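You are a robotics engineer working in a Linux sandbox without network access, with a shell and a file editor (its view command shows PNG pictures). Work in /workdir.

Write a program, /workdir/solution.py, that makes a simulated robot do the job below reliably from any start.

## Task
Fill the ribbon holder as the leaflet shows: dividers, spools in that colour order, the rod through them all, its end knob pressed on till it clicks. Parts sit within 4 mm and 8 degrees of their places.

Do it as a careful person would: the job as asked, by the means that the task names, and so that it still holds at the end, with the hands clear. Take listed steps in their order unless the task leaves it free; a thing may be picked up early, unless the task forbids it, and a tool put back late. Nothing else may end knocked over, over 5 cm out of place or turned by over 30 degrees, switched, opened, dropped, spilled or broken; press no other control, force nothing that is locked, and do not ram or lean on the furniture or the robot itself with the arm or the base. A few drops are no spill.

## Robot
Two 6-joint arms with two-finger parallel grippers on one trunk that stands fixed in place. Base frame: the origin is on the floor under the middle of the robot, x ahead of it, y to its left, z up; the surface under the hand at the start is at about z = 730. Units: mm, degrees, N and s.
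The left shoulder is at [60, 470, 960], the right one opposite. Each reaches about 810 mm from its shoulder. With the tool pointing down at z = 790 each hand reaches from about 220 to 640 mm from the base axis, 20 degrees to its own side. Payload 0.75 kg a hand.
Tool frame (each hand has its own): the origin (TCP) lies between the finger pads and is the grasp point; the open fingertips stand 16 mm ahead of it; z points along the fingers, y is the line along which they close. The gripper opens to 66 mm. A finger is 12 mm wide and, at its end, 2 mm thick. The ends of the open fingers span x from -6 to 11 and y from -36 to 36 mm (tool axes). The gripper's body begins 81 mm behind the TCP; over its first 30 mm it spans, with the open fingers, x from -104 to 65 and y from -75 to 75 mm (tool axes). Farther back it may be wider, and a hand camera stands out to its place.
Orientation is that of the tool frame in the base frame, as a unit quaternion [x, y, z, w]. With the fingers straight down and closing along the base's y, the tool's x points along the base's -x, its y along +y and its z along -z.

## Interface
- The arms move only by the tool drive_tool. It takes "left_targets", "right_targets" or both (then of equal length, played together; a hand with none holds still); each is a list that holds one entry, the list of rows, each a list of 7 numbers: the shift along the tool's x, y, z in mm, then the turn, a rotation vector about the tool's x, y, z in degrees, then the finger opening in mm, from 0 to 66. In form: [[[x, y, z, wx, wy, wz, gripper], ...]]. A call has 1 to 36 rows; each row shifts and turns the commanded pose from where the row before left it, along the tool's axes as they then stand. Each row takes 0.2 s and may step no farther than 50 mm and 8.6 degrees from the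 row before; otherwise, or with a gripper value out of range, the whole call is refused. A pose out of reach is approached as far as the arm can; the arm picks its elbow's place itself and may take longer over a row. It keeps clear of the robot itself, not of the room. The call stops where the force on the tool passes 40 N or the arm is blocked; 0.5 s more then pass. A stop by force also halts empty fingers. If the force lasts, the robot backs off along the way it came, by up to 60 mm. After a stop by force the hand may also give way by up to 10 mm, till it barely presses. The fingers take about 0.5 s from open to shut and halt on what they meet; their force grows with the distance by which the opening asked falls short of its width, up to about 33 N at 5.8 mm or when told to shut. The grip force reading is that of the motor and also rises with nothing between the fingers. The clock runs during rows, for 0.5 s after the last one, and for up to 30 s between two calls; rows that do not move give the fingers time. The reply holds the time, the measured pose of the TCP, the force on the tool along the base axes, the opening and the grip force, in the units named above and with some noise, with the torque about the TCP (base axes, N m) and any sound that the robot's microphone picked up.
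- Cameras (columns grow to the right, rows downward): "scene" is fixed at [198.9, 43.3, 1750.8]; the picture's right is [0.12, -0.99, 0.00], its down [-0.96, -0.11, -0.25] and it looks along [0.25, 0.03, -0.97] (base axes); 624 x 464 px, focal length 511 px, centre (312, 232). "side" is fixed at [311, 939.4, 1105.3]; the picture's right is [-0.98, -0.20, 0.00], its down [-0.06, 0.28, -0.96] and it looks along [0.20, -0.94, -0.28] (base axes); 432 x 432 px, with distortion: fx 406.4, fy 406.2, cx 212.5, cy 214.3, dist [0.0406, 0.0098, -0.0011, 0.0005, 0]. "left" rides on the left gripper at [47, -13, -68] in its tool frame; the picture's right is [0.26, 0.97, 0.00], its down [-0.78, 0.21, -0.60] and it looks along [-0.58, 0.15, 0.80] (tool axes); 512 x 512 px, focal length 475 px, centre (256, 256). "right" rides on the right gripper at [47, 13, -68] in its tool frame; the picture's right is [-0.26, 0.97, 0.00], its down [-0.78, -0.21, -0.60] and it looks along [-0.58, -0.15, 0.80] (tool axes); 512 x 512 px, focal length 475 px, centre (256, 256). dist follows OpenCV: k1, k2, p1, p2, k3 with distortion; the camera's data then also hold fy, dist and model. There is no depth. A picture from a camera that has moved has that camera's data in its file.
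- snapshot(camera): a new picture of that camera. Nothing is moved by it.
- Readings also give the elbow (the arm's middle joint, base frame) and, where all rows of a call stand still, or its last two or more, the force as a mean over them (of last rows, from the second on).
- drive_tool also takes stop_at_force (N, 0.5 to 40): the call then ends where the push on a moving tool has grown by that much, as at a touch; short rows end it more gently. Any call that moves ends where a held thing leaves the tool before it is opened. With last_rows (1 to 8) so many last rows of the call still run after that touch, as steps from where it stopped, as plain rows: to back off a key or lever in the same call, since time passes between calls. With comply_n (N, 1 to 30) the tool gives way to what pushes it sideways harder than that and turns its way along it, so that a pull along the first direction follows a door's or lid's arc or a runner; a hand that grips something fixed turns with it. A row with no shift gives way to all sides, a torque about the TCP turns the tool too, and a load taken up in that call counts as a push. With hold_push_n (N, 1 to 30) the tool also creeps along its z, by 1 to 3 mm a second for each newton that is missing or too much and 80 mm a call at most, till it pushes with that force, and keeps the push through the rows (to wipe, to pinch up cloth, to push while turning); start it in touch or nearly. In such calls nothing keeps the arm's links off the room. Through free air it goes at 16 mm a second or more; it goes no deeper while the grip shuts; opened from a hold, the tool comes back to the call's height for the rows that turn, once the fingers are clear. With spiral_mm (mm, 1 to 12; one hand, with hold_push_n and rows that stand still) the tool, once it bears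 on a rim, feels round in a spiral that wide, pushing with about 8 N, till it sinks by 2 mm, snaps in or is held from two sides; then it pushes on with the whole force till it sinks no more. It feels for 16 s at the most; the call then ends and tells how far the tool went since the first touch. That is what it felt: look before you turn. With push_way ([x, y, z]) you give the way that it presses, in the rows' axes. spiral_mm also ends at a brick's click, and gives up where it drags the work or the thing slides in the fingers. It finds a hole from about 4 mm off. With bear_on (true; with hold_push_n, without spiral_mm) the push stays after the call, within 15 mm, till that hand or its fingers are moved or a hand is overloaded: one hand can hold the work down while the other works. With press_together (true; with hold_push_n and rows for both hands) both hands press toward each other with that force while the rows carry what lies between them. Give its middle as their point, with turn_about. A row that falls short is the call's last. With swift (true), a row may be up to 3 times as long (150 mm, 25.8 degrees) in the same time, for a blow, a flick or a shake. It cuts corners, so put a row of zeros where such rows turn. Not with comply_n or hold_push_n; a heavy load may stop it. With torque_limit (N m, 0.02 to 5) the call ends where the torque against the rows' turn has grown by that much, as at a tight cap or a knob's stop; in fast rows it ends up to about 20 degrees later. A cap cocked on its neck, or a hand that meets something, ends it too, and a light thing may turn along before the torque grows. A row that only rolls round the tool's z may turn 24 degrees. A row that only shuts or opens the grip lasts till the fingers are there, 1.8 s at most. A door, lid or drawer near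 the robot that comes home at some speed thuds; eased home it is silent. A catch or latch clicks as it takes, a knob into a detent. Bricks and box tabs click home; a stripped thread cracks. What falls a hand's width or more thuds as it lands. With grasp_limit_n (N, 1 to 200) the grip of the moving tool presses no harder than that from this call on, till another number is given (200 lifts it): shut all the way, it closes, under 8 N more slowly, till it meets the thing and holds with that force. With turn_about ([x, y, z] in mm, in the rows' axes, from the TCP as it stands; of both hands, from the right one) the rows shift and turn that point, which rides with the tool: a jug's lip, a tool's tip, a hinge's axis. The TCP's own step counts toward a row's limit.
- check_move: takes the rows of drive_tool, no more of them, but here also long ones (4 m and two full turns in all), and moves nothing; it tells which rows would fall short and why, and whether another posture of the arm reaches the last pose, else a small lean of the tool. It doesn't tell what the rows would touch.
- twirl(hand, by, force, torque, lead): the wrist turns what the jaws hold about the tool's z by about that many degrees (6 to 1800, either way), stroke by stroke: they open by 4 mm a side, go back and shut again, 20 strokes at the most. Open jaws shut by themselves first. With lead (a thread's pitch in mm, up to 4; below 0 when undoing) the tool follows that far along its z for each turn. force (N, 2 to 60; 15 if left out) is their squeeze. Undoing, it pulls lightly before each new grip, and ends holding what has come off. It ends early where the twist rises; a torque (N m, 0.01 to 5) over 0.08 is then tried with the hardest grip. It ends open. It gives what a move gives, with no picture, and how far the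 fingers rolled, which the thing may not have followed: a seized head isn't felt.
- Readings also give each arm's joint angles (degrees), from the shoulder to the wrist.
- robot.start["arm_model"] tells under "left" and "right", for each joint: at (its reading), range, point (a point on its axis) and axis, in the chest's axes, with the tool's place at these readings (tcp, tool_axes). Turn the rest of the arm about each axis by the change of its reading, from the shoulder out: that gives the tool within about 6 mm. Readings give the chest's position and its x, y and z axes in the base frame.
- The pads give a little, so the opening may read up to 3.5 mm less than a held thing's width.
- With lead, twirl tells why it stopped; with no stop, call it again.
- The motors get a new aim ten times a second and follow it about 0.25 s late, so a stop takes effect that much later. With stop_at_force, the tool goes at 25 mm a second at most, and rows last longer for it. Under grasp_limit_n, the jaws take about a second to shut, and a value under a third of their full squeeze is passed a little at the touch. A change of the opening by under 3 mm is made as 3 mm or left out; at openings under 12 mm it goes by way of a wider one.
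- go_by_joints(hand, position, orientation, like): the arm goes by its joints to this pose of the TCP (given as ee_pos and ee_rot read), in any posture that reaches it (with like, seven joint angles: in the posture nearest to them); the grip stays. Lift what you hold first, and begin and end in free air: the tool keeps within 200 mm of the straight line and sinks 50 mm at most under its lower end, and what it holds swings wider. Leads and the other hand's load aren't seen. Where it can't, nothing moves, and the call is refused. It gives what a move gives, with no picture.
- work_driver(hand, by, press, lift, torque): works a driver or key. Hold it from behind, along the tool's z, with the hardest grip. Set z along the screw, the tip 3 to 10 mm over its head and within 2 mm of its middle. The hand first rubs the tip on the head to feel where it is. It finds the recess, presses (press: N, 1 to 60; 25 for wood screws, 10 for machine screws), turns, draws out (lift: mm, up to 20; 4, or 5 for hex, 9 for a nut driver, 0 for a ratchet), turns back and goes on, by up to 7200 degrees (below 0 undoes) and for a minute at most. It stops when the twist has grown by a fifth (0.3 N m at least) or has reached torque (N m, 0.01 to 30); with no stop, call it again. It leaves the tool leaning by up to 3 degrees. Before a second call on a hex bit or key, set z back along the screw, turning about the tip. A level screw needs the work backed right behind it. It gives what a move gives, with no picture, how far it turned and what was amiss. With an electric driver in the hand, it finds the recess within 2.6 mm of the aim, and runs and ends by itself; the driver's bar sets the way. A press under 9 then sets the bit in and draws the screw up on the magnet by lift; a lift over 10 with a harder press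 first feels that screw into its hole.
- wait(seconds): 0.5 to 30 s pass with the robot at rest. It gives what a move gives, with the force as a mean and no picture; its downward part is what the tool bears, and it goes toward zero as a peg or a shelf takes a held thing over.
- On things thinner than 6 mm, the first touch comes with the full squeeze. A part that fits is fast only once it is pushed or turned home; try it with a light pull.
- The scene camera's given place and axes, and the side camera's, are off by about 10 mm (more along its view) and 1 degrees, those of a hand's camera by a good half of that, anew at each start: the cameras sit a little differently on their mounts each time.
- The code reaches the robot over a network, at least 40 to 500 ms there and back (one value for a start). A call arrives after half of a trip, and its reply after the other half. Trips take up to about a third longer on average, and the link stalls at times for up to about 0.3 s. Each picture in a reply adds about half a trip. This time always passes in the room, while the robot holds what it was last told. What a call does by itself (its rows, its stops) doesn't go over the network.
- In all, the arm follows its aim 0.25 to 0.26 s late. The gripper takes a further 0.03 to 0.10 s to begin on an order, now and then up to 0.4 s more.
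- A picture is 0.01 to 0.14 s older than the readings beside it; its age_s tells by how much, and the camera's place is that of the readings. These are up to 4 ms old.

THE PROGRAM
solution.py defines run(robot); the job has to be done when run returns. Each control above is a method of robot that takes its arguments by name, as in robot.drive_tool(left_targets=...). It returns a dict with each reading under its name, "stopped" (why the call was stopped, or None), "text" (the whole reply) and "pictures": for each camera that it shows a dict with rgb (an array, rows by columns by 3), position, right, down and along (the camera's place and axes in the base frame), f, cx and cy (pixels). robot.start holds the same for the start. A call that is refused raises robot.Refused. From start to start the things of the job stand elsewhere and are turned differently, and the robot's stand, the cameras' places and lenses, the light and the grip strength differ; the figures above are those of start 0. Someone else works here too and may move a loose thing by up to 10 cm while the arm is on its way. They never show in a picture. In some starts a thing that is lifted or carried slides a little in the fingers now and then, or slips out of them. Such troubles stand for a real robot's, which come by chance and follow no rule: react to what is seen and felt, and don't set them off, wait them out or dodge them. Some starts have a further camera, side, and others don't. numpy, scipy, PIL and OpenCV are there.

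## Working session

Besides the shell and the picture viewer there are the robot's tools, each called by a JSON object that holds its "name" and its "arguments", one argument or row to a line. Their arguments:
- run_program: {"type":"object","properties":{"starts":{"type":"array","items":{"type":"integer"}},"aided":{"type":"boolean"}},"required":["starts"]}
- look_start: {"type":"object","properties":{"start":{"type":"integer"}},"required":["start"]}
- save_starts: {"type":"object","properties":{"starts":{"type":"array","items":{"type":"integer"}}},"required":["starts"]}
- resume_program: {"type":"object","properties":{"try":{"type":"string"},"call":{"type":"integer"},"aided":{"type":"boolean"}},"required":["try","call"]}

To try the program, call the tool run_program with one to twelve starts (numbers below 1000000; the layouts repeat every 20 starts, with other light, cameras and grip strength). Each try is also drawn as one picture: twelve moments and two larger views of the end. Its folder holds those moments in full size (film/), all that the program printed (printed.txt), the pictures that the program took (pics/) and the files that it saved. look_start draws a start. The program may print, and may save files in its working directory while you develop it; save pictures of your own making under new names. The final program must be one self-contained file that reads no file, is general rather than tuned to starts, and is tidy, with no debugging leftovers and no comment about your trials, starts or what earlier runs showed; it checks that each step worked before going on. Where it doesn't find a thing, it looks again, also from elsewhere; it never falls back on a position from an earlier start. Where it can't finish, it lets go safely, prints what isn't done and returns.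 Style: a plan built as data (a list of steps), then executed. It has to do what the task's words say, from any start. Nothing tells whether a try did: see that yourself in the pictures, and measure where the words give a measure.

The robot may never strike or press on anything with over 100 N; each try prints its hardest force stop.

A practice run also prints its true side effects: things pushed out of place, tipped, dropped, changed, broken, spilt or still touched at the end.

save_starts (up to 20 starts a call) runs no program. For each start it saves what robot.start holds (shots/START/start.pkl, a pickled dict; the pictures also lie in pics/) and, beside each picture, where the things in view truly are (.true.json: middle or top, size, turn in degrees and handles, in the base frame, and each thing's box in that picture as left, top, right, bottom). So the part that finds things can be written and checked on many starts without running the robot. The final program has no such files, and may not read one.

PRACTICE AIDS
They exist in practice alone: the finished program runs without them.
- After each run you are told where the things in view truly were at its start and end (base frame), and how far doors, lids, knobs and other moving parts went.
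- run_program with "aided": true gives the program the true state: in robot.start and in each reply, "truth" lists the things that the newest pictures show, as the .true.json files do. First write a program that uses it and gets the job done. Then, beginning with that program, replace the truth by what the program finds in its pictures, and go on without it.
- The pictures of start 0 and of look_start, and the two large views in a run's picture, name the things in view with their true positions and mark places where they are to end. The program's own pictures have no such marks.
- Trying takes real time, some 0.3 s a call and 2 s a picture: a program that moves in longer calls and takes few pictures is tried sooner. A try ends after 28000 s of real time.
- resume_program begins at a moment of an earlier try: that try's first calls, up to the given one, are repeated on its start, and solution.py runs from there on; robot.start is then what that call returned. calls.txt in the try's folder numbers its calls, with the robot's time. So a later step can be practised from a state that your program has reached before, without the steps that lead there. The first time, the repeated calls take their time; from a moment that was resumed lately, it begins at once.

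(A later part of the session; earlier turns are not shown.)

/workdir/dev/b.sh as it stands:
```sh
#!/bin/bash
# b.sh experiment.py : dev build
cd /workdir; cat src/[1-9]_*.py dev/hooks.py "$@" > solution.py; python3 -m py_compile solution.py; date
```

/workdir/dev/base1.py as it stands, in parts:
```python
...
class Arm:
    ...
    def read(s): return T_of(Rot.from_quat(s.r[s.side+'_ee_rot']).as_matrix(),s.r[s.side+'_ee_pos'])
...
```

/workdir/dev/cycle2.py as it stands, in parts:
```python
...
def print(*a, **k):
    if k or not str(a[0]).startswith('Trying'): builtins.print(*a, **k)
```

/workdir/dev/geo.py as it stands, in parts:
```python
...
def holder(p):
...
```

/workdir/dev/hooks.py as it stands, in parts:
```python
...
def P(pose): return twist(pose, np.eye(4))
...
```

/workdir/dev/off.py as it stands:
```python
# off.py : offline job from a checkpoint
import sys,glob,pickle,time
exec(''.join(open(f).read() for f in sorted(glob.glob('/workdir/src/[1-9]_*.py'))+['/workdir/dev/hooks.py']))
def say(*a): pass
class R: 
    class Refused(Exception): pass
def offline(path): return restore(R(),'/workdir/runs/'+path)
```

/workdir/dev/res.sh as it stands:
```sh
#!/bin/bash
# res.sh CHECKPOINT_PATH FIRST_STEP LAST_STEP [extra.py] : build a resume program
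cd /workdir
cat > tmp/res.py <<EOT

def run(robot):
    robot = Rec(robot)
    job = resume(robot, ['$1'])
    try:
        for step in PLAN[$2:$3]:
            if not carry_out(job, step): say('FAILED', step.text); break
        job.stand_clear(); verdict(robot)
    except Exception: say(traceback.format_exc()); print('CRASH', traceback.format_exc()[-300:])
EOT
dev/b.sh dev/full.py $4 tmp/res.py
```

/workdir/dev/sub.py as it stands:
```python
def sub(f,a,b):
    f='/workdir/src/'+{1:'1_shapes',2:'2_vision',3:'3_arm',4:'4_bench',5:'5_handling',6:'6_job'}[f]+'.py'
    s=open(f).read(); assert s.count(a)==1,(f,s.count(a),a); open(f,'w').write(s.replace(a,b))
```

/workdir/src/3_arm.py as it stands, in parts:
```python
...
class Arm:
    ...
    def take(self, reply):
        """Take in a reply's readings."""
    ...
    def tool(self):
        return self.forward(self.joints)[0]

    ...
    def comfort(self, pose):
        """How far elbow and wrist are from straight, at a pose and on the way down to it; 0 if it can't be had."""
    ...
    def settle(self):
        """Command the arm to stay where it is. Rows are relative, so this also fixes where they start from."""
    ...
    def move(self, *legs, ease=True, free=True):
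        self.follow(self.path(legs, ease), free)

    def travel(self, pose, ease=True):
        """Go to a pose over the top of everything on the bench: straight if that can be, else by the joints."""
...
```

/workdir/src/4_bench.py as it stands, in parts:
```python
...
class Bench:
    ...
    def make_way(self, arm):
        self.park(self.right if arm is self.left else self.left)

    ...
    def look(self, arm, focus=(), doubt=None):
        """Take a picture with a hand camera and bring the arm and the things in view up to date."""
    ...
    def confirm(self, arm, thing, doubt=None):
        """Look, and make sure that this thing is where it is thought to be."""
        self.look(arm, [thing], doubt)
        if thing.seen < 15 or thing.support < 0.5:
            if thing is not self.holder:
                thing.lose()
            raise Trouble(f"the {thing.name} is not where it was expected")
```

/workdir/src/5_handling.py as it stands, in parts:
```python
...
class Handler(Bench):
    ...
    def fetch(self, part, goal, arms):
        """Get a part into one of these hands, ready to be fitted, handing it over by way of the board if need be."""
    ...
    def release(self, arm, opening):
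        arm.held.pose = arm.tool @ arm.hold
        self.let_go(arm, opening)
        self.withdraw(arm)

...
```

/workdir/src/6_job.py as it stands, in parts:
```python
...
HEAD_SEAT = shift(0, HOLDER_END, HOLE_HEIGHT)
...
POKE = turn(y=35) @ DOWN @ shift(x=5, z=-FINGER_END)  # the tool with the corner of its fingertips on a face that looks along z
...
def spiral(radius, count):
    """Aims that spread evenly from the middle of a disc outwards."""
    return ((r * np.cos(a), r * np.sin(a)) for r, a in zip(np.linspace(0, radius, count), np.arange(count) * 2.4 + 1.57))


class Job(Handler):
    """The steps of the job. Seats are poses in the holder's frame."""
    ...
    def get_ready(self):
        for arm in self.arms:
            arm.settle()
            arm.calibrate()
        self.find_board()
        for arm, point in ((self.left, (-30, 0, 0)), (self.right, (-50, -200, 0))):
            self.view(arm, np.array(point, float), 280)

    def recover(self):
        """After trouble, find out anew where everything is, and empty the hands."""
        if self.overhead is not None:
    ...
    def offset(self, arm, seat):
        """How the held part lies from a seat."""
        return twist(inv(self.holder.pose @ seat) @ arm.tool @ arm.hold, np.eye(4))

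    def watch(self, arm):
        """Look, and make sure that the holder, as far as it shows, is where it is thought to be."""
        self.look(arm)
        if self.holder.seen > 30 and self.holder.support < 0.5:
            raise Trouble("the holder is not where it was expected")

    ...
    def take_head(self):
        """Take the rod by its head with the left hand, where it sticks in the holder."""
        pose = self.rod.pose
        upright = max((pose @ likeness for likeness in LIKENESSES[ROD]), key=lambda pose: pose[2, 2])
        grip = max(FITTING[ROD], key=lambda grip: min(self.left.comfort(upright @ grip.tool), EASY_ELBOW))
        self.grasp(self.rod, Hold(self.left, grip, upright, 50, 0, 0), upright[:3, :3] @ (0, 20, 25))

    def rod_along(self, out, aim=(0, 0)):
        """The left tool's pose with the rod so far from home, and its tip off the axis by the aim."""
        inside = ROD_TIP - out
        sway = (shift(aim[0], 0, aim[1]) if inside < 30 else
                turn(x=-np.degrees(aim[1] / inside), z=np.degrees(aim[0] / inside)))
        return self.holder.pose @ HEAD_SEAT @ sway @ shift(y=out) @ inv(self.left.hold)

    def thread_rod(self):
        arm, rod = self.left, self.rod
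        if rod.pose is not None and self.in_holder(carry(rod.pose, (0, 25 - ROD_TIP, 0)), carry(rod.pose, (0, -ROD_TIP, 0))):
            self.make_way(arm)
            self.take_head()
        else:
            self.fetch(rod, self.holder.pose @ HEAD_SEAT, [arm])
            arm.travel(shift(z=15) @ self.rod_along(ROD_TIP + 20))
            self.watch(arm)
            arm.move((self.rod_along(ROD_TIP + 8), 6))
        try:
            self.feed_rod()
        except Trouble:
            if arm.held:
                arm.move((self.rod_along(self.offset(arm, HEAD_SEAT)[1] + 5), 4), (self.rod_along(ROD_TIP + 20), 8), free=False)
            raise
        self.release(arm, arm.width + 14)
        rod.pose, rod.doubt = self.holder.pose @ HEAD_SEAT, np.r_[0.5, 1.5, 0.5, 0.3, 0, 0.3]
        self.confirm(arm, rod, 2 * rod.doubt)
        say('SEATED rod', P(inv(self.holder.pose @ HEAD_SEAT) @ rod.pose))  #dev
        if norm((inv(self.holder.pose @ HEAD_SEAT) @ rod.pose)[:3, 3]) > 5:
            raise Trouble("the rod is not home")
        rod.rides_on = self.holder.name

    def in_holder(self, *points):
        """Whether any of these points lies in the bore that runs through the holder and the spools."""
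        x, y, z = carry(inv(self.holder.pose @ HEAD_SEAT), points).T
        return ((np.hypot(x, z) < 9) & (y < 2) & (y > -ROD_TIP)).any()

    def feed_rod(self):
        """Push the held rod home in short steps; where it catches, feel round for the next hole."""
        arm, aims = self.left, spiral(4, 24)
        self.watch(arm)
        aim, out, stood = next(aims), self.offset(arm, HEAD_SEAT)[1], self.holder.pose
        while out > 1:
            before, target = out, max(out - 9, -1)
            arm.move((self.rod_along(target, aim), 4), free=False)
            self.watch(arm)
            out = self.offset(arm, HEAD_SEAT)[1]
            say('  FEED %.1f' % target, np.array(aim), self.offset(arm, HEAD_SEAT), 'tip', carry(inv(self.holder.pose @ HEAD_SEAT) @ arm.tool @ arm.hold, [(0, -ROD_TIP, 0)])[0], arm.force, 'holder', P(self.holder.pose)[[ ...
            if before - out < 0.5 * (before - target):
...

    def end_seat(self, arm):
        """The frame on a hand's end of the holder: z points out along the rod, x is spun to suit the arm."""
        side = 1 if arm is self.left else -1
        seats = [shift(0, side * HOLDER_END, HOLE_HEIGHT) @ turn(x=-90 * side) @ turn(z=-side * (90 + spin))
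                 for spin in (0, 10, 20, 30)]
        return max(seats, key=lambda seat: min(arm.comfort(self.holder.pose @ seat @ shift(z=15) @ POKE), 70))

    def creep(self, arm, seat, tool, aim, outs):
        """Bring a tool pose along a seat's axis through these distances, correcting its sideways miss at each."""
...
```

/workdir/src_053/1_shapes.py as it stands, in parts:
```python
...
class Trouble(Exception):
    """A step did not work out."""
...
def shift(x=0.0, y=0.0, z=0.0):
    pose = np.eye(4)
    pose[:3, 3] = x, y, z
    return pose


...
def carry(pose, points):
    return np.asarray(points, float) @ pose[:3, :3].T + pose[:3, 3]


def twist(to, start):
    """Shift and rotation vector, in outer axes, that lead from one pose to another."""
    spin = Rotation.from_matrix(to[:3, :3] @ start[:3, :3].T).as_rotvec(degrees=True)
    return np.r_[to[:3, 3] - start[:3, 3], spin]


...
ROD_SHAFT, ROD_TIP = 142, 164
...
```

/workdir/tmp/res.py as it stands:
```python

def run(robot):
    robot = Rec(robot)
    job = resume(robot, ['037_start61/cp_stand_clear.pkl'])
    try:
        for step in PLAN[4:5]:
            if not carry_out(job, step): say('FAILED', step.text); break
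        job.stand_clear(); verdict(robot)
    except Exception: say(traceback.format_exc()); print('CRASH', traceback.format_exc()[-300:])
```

```bash
cd /workdir && cat > tmp/drift.py <<'E'
import re,glob,sys,numpy as np
np.set_printoptions(suppress=True,precision=2,linewidth=150)
for pat in sys.argv[1:]:
    rows=[]
    for f in glob.glob('/workdir/runs/%s/dev.txt'%pat):
        prev=None
        for l in open(f):
            if 'TRIAL' in l or 'TROUBLE' in l: prev=None
            if ' FEED ' not in l: continue
            v=np.array(re.findall(r'-?\d+\.\d*',l[l.index('FEED'):]),float)
            off,tip,H,hold=v[3:9],v[9:12],v[15:18],v[18:24]
            if prev is not None and v[0]<prev[0]:
                d=H-prev[1]; a=np.radians(H[2])
                rows.append([off[1],d[0]*np.cos(a)+d[1]*np.sin(a),-d[0]*np.sin(a)+d[1]*np.cos(a),d[2],off[0],off[2],off[3],off[5],tip[0],tip[2],hold[4]])
            prev=(v[0],H)
    r=np.array(rows); print(pat,len(r),'   out  dx dy dyaw | offx offz pitch yaw | tipx tipz roll')
    for lo in range(140,-1,-20):
        s=r[(r[:,0]>=lo)&(r[:,0]<lo+20)]
        print(lo,len(s),s.mean(0)[1:],'sd',s.std(0)[[1,3,8,9]])
E
python3 tmp/drift.py '058_*' '059_*' '060_*' '03[0-7]_*'
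```

```text
058_* 346    out  dx dy dyaw | offx offz pitch yaw | tipx tipz roll
140 43 [ 0.   -0.24 -0.1  -0.52  0.1  -0.06 -0.   -0.54  0.27 -0.18] sd [0.32 0.43 0.85 0.98]
120 45 [ 0.23 -0.17  0.09 -0.12  0.37 -0.15 -0.26 -0.83  0.8  -0.48] sd [0.6  0.36 0.63 0.72]
100 39 [ 0.   -0.1  -0.13 -0.58  0.31 -0.16 -0.02 -0.65  0.78 -1.06] sd [0.51 0.47 0.78 0.55]
80 38 [ 0.05  0.28 -0.01 -0.37  0.42 -0.12 -0.16 -0.79  0.77 -1.21] sd [0.31 0.2  0.7  0.51]
60 41 [-0.04  0.29 -0.07 -0.48  0.42 -0.12 -0.13 -0.84  0.76 -1.56] sd [0.32 0.21 0.9  0.66]
40 41 [ 0.09  0.1  -0.04 -0.28  0.43  0.07 -0.05 -0.41  0.21 -1.4 ] sd [0.45 0.35 1.1  1.07]
20 48 [ 0.13 -0.63 -0.11 -0.19  0.23  0.58  0.01 -0.16 -1.44 -0.61] sd [0.76 0.31 1.08 1.73]
0 46 [ 0.26 -0.61  0.08  0.01  0.09  0.35 -0.32 -0.88 -0.91  0.2 ] sd [0.54 0.35 1.83 1.92]Traceback (most recent call last):
  File "/workdir/tmp/drift.py", line 14, in <module>
    rows.append([off[1],d[0]*np.cos(a)+d[1]*np.sin(a),-d[0]*np.sin(a)+d[1]*np.cos(a),d[2],off[0],off[2],off[3],off[5],tip[0],tip[2],hold[4]])
                                                                                                                                    ~~~~^^^
IndexError: index 4 is out of bounds for axis 0 with size 4
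```

```bash
cd /workdir && cp -r src src_058 && python3 - <<'E'
exec(open('dev/sub.py').read())
sub(6,'''    return ((r * np.cos(a), r * np.sin(a)) for r, a in zip(np.linspace(0, radius, count), np.arange(count) * 2.4 + 1.57))
''','''    angles = np.radians(137.5 * np.arange(count) - 47.5)
    return radius * np.sqrt(np.linspace(0, 1, count))[:, None] * np.c_[np.cos(angles), np.sin(angles)]
''')
s=open('src/6_job.py').read()
a=s.index('    def thread_rod(self):'); b=s.index('    def end_seat(self')
s=s[:a]+'''    def thread_rod(self):
        arm, rod = self.left, self.rod
        if rod.pose is not None and self.in_holder(carry(rod.pose, [(0, 25 - ROD_TIP, 0), (0, -ROD_TIP, 0)])):
            self.make_way(arm)
            self.take_head()
            self.back_holder()
        else:
            self.fetch(rod, self.holder.pose @ HEAD_SEAT, [arm])
            arm.travel(shift(z=15) @ self.rod_along(ROD_TIP + 20))
            self.back_holder()
            self.watch(arm)
            arm.move((self.rod_along(ROD_TIP + 8), 6))
            self.watch(arm)
        home = self.feed_rod()
        self.back_off(self.right)
        if not home:
            out = self.offset(arm, HEAD_SEAT)[1]
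            arm.move((self.rod_along(out + 5), 4), (self.rod_along(ROD_TIP + 20), 8), free=False)
            raise Trouble("the rod does not go through")
        self.release(arm, arm.width + 14)
        rod.pose, rod.doubt = self.holder.pose @ HEAD_SEAT, np.r_[0.5, 1.5, 0.5, 0.3, 0, 0.3]
        self.confirm(arm, rod, 2 * rod.doubt)
        say('SEATED rod', P(inv(self.holder.pose @ HEAD_SEAT) @ rod.pose), 'holder', P(self.holder.pose))  #dev
        if norm((inv(self.holder.pose @ HEAD_SEAT) @ rod.pose)[:3, 3]) > 5:
            raise Trouble("the rod is not home")
        rod.rides_on = self.holder.name

    def in_holder(self, points):
        """Whether any of these points lies in the bore that runs through the holder and the spools."""
        x, y, z = carry(inv(self.holder.pose @ HEAD_SEAT), points).T
        return ((np.hypot(x, z) < 9) & (y < 2) & (y > -ROD_TIP)).any()

    def back_holder(self):
        """Set the right hand's open fingertips against the holder's end, so that the rod cannot push it away."""
        arm, seat = self.right, self.end_seat(self.right)
        arm.opening = 36
        arm.settle()
        arm.travel(shift(z=15) @ self.holder.pose @ seat @ shift(z=35) @ POKE)
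        self.creep(arm, seat, lambda: POKE, (0, 0), (24, 16, 9, 5, 2, 0))

    def feed_rod(self):
        """Push the held rod in by short steps and feel round for any hole that it misses; tells whether it got home.

        From close by the camera sees too little of rod and holder, so the last stretch goes by the hands' readings.
        """
        left, right, hold = self.left, self.right, self.left.hold
        backing, given = right.tool, 0

        def push_to(out, aim):
            nonlocal backing, given
            left.move((self.rod_along(out - given, aim), 4), free=False)
            right.take(left.reply)
            if out > 75:
                self.look(left)
                left.hold, backing = hold, right.tool
            given = twist(backing, right.tool)[:3] @ self.holder.pose[:3, 1]
            say('  FEED %.1f' % out, np.array(aim), self.offset(left, HEAD_SEAT) + (0, given, 0, 0, 0, 0), 'tip', carry(inv(self.holder.pose @ HEAD_SEAT) @ left.tool @ left.hold, [(0, -ROD_TIP, 0)])[0], left.force, 'holder', P(self.holder.pose)[[0, 1, 5]], 'given %.1f' % given)  #dev
            return self.offset(left, HEAD_SEAT)[1] + given

        aim, aims, caught = np.zeros(2), [], np.inf
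        out = self.offset(left, HEAD_SEAT)[1]
        while out > 0.5:
            before, target = out, max(out - 9, -3)
            out = push_to(target, aim)
            if before - out < 0.4 * (before - target):
                if out < 3.5:
                    break
                if out < caught - 4:
                    caught, aims = out, list(aim + spiral(4.5, 14)[1:])
                say('CAUGHT %.1f' % out)  #dev
                if not aims:
                    return False
                aim = aims.pop(0)
                out = push_to(out + 3, aim)
        return True

'''+s[b:]
open('src/6_job.py','w').write(s)
sub(6,'''        for arm in self.arms:
            seat = self.holder.pose @ self.end_seat(arm)
            if norm(arm.tool[:3, 3] - seat[:3, 3]) < 50:
                arm.move((shift(*25 * seat[:3, 2]) @ arm.tool, 5), free=False)
''','''        for arm in self.arms:
            self.back_off(arm)

    def back_off(self, arm):
        """Draw a hand that is at its end of the holder back along the rod."""
        seat = self.holder.pose @ self.end_seat(arm)
        if norm(arm.tool[:3, 3] - seat[:3, 3]) < 50:
            arm.move((shift(*25 * seat[:3, 2]) @ arm.tool, 5), free=False)
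''')
E
cat > dev/feed.py <<'E'

_feed = Job.feed_rod
def feed_rod(self):
    arm = self.left
    for n in range(ROUNDS):
        stood = self.holder.pose
        home = _feed(self)
        if n == ROUNDS - 1: return home
        self.back_off(self.right)
        arm.move((self.rod_along(self.offset(arm, HEAD_SEAT)[1] + 5), 4), (self.rod_along(ROD_TIP + 20), 8), free=False)
        self.watch(arm)
        say('TRIAL', home, twist(self.holder.pose, stood)[[0, 1, 5]])
        if norm(P(self.holder.pose) * [1, 1, 0, 0, 0, 3]) > 30: globals()['ROUNDS'] = n + 2
        self.back_holder(); self.watch(arm); arm.move((self.rod_along(ROD_TIP + 8), 6)); self.watch(arm)
Job.feed_rod = feed_rod
ROUNDS = 4
E
dev/b.sh dev/full.py dev/feed.py; python3 - <<'E'
exec(open('/workdir/dev/off.py').read())
np.set_printoptions(precision=1,suppress=True)
print(spiral(4.5,14).tolist().__len__(), spiral(4.5,14)[:5])
for s in range(200,212):
    job=offline('058_start%d/cp_centre_spools.pkl'%s); arm=job.right; seat=job.end_seat(arm)
    print(s,[round(arm.comfort(job.holder.pose@seat@shift(z=z)@POKE)) for z in (35,0)], end='; ')
E
```

```text
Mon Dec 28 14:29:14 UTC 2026
14 [[ 0.  -0. ]
 [ 0.   1.2]
 [-1.2 -1.3]
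 [ 2.2  0.2]
 [-2.   1.5]]
200 [78, 70]; 201 [77, 68]; 202 [77, 71]; 203 [100, 95]; 204 [68, 59]; 205 [83, 75]; 206 [79, 72]; 207 [75, 67]; 208 [83, 76]; 209 [76, 68]; 210 [105, 101]; 211 [79, 72]; 
```

```bash
cd /workdir && echo "ROUNDS = 2" > tmp/x.py && cat dev/feed.py tmp/x.py > tmp/y.py && dev/res.sh 058_start207/cp_centre_spools.pkl 11 15 tmp/y.py
```

```text
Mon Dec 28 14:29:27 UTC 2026
```

{"name": "resume_program", "arguments": {
  "try": "058_start207",
  "call": 405,
  "aided": true
}}

```text
start 207: the program ran to its end; ended at 922 s after 241 calls; force stops 0; side effects: none; picture: runs/061_start207/film.png
truly, at the start (base frame, mm): ribbon spool middle [380.0, -25.0, 765.0], turned 0.0 degrees; ribbon spool middle [380.0, -181.0, 765.0], turned 0.0 degrees; ribbon spool middle [380.0, -129.0, 765.0], turned 0.0 degrees; ribbon spool middle [380.0, 27.0, 765.0], turned 0.0 degrees; ribbon spool middle [380.0, -77.0, 765.0], turned 0.0 degrees; divider middle [530.0, -68.0, 759.0], turned -90.0 degrees; divider middle [530.0, -108.0, 759.0], turned -90.0 degrees; divider middle [530.0, -148.0, 759.0], turned -90.0 degrees; divider middle [530.0, -188.0, 759.0], turned -90.0 degrees; spool rod middle [360.0, 324.0, 757.0], turned -179.0 degrees; end knob middle [374.0, 146.0, 748.0], turned 86.0 degrees; ribbon work board middle [450.0, 122.0, 744.0], turned -90.0 degrees; ribbon holder middle [490.0, 122.0, 767.0], turned -90.0 degrees
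truly, at the end (base frame, mm): ribbon spool middle [495.0, 187.0, 775.0], turned 178.0 degrees; ribbon spool middle [494.0, 160.0, 775.0], turned -2.0 degrees; ribbon spool middle [492.0, 132.0, 775.0], turned -2.0 degrees; ribbon spool middle [490.0, 104.0, 775.0], turned -3.0 degrees; ribbon spool middle [488.0, 75.0, 775.0], turned 178.0 degrees; divider middle [492.0, 174.0, 769.0], turned -92.0 degrees; divider middle [492.0, 146.0, 769.0], turned -92.0 degrees; divider middle [491.0, 118.0, 769.0], turned -92.0 degrees; divider middle [490.0, 90.0, 769.0], turned -92.0 degrees; spool rod middle [491.0, 136.0, 774.0], turned -166.0 degrees; end knob middle [487.0, 47.0, 774.0], turned -2.0 degrees
```

```bash
cd /workdir; cat > dev/feed.sh <<'E'
#!/bin/bash
# feed.sh DIR [maxout] : compact feed lines
grep -E 'FEED|TROUBLE|SEATED rod|CAUGHT|TRIAL|VERDICT' runs/$1/dev.txt | tr -d '[]' | awk -v m=${2:-32} '$3=="FEED" && $8<m {printf "%s>%s aim %s %s out %s tip %s %s Fy %s given %s\n",$1,$4,$5,$6,$8,$14,$16,$18,$25} $3!="FEED" {print substr($0,1,130)}'
E
dev/feed.sh 061_start207 200; grep creep runs/061_start207/dev.txt | head -6 | cut -c1-120
```

```text
c434>164.5 aim 0. 0. out 166.2 tip 1.1 -0. Fy 0.6 given 0.0
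c436>157.2 aim 0. 0. out 158.1 tip 0.7 0.3 Fy 0. given 0.0
c438>149.1 aim 0. 0. out 149.6 tip -0.5 -0.4 Fy 0.3 given 0.0
c440>140.6 aim 0. 0. out 142.5 tip -1. -0.4 Fy 1.5 given 0.0
c442>133.5 aim 0. 0. out 134.6 tip 0.3 0. Fy 0.8 given 0.0
c444>125.6 aim 0. 0. out 127.3 tip -0.7 0.1 Fy 0.7 given 0.0
c446>118.3 aim 0. 0. out 119.6 tip 0.3 1. Fy 0.8 given 0.0
c448>110.6 aim 0. 0. out 111.7 tip -1.2 0.1 Fy 1.1 given 0.0
c450>102.7 aim 0. 0. out 103.3 tip -0.7 0.4 Fy 1.1 given 0.0
c452>94.3 aim 0. 0. out 94.6 tip 0.1 0.3 Fy 0.9 given 0.0
c454>85.6 aim 0. 0. out 87.3 tip -1.8 0.1 Fy 1.6 given 0.0
c456>78.3 aim 0. 0. out 78.2 tip -1. 0.1 Fy 1.6 given 0.0
c457>69.2 aim 0. 0. out 69.2 tip -0.8 0.9 Fy 2.8 given -0.0
c458>60.2 aim 0. 0. out 60.8 tip -0.8 0.2 Fy 2. given -0.0
c459>51.8 aim 0. 0. out 51.3 tip -0.3 1.5 Fy 2. given 0.0
c460>42.3 aim 0. 0. out 42.8 tip -0.4 1. Fy 1.4 given -0.1
c461>33.8 aim 0. 0. out 33.3 tip 0.7 1. Fy 2.3 given -0.2
c462>24.3 aim 0. 0. out 24.5 tip 1. 1.4 Fy 2.5 given -0.4
c463>15.5 aim 0. 0. out 16.7 tip 0.6 0.5 Fy 1.7 given -0.4
c464>7.7 aim 0. 0. out 8.2 tip 1. 0.8 Fy 2.2 given -0.6
c465>-0.8 aim 0. 0. out 2. tip 1.3 0.4 Fy 3.8 given -0.6
c466>-3.0 aim 0. 0. out 1.8 tip 1.9 0.4 Fy 5.5 given -0.6
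c469 t677 TRIAL True  1.6 -1.3  0.1
c485>164.0 aim 0. 0. out 165. tip -1.6 -1.1 Fy 0.8 given 0.0
c487>156.0 aim 0. 0. out 157.2 tip -0.1 -0.1 Fy 0. given 0.0
c489>148.2 aim 0. 0. out 149.3 tip 0.4 -0.1 Fy -0.2 given 0.0
c491>140.3 aim 0. 0. out 140.9 tip 0.2 -1.4 Fy 0.3 given 0.0
c493>131.9 aim 0. 0. out 132.2 tip -0.1 1.2 Fy 0.5 given 0.0
c495>123.2 aim 0. 0. out 123.8 tip -0.4 0.5 Fy 1.5 given 0.0
c497>114.8 aim 0. 0. out 116.2 tip -0.5 1.2 Fy 1.4 given 0.0
c499>107.2 aim 0. 0. out 108.5 tip -0.5 -0.2 Fy 0.4 given 0.0
c501>99.5 aim 0. 0. out 100.3 tip -0.6 0.4 Fy 1.5 given 0.0
c503>91.3 aim 0. 0. out 91.2 tip -1. 0.9 Fy 1.6 given 0.0
c505>82.2 aim 0. 0. out 82.7 tip 0. 1. Fy 1.2 given 0.0
c506>73.7 aim 0. 0. out 73.2 tip 0.9 1.7 Fy 1.5 given -0.2
c507>64.2 aim 0. 0. out 64. tip 0.9 2.3 Fy 1.9 given -0.3
c508>55.0 aim 0. 0. out 55.2 tip 1.2 2.2 Fy 2.3 given -0.5
c509>46.2 aim 0. 0. out 45.5 tip 2.1 2.5 Fy 2.4 given -0.7
c510>36.5 aim 0. 0. out 36.2 tip 1.9 2.6 Fy 2.2 given -0.7
c511>27.2 aim 0. 0. out 27.1 tip 1. 1.9 Fy 1.7 given -0.9
c512>18.1 aim 0. 0. out 18.1 tip 1.1 2. Fy 2.5 given -1.0
c513>9.1 aim 0. 0. out 9.5 tip 1.4 1.5 Fy 2.7 given -0.8
c514>0.5 aim 0. 0. out 2.1 tip 1.9 1.4 Fy 3.6 given -0.9
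c515>-3.0 aim 0. 0. out 2.2 tip 2.1 0.4 Fy 6.4 given -0.8
c523 t739 SEATED rod  1.2  0.4 -0.4  0.1  0.  -0.1 holder  0.5  7.1  0.8  0.   0.  -0.8
c646 t922 VERDICT div 1.2 spool 1.6 spool y -0.9  0.1  0.  -0.  -1.1 x  1.3  1.5  0.7  0.  -0.7 rod  -0.4   4.  774.  knob  -0.4 -
[c422 t621]   creep 24.0 [0 0] [ 0.6  0.1 24.8] trim [0. 0.] [-5.2 -5.8  4. ]
[c423 t622]   creep 16.0 [0 0] [ 0.2 -0.6 16.8] trim [0.4 0. ] [-6.7 -6.2  3.2]
[c425 t624]   creep 9.0 [0 0] [-0.6 -0.3  9.4] trim [ 0.5 -0.4] [-6.  -6.2  3.3]
[c426 t625]   creep 5.0 [0 0] [-0.8  0.1  5.6] trim [ 0.1 -0.6] [-6.  -5.4  2.6]
[c428 t627]   creep 2.0 [0 0] [ 2.8 -1.8  2.4] trim [-0.5 -0.5] [-5.2 -6.7  3.3]
[c429 t628]   creep 0.0 [0 0] [-2.9 -1.2  1.7] trim [ 1.5 -1.8] [-5.4 -5.9  3.9]
```

```bash
cd /workdir; ls; wc -l src/*; cat dev/b.sh; cat dev/full.py; cat dev/feed.py; cat dev/sum.sh; cat dev/feed.sh
```

```text
__pycache__
dev
pics
runs
shots
solution.py
src
src_021
src_030
src_036
src_040
src_053
src_058
start0
tmp
  282 src/1_shapes.py
  256 src/2_vision.py
  285 src/3_arm.py
  344 src/4_bench.py
  325 src/5_handling.py
  453 src/6_job.py
 1945 total
#!/bin/bash
# b.sh experiment.py : dev build
cd /workdir; cat src/[1-9]_*.py dev/hooks.py "$@" > solution.py; python3 -m py_compile solution.py; date

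import traceback
def verdict(robot):
    r = robot.snapshot(camera='scene'); t = r.get('truth')
    if not t: return
    t = t['things'] if isinstance(t, dict) else t
    get = lambda n: np.array([x['centre'] for x in t if x['name'] == n]).reshape(-1, 3)
    d, s, rod, knob = get('divider'), get('ribbon spool'), get('spool rod'), get('end knob')
    if len(d) == 4 and len(rod) and len(knob):
        o = d.mean(0); u = (rod[0] - knob[0]) * [1, 1, 0]; u /= norm(u); R = np.array([np.cross(u, [0, 0, 1]), u, [0, 0, 1]])
        rel = lambda a: sorted(((a - o * [1, 1, 0]) @ R.T).tolist(), key=lambda p: -p[1])
        dd = np.array(rel(d)) - [(0, y, 768.5) for y in GROOVES]
        ds = np.array(rel(s)) - [(0, y, 774.5) for y in BAYS] if len(s) == 5 else np.full((1, 3), 99.)
        say('VERDICT div %.1f spool %.1f' % (norm(dd, axis=1).max(), norm(ds, axis=1).max()), 'spool y', ds[:, 1], 'x', ds[:, 0], 'rod', np.array(rel(rod))[0], 'knob', np.array(rel(knob))[0], 'tilts', [x['tilt'] for x in t if x['name'] in ('divider', 'ribbon spool')])
    else: say('VERDICT incomplete', len(d), len(s), len(rod), len(knob))
_run = run
def run(robot):
    robot = Rec(robot)
    try: _run(robot); verdict(robot)
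    except Exception: say(traceback.format_exc()); print('CRASH', traceback.format_exc()[-300:])

_feed = Job.feed_rod
def feed_rod(self):
    arm = self.left
    for n in range(ROUNDS):
        stood = self.holder.pose
        home = _feed(self)
        if n == ROUNDS - 1: return home
        self.back_off(self.right)
        arm.move((self.rod_along(self.offset(arm, HEAD_SEAT)[1] + 5), 4), (self.rod_along(ROD_TIP + 20), 8), free=False)
        self.watch(arm)
        say('TRIAL', home, twist(self.holder.pose, stood)[[0, 1, 5]])
        if norm(P(self.holder.pose) * [1, 1, 0, 0, 0, 3]) > 30: globals()['ROUNDS'] = n + 2
        self.back_holder(); self.watch(arm); arm.move((self.rod_along(ROD_TIP + 8), 6)); self.watch(arm)
Job.feed_rod = feed_rod
ROUNDS = 4
#!/bin/bash
# sum.sh RUN : one short report for each start
cd /workdir
for d in $(ls -dv runs/$1_*); do f=$d/dev.txt
echo "== $d  pecks $(grep -c PECK $f) nips $(grep -c NIP $f) feeds $(grep -c FEED $f) knobtries $(grep -c ' KNOB' $f) press $(grep PRESS $f | awk '{printf "%s%s ",$4,($5=="True"?"!":"")}') pull $(grep PULL $f | awk '{printf "%s ",$4}') $(grep 'SEATED knob' $f | tail -1 | sed -E 's/.*holder/holder/')"
grep -E "TROUBLE|LOCATE|REGRIP|DRAG|Error|VERDICT|heard: [^s]" $f | sed -E "s, tilts.*,," | cut -c1-170 | head -14
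done
#!/bin/bash
# feed.sh DIR [maxout] : compact feed lines
grep -E 'FEED|TROUBLE|SEATED rod|CAUGHT|TRIAL|VERDICT' runs/$1/dev.txt | tr -d '[]' | awk -v m=${2:-32} '$3=="FEED" && $8<m {printf "%s>%s aim %s %s out %s tip %s %s Fy %s given %s\n",$1,$4,$5,$6,$8,$14,$16,$18,$25} $3!="FEED" {print substr($0,1,130)}'
```

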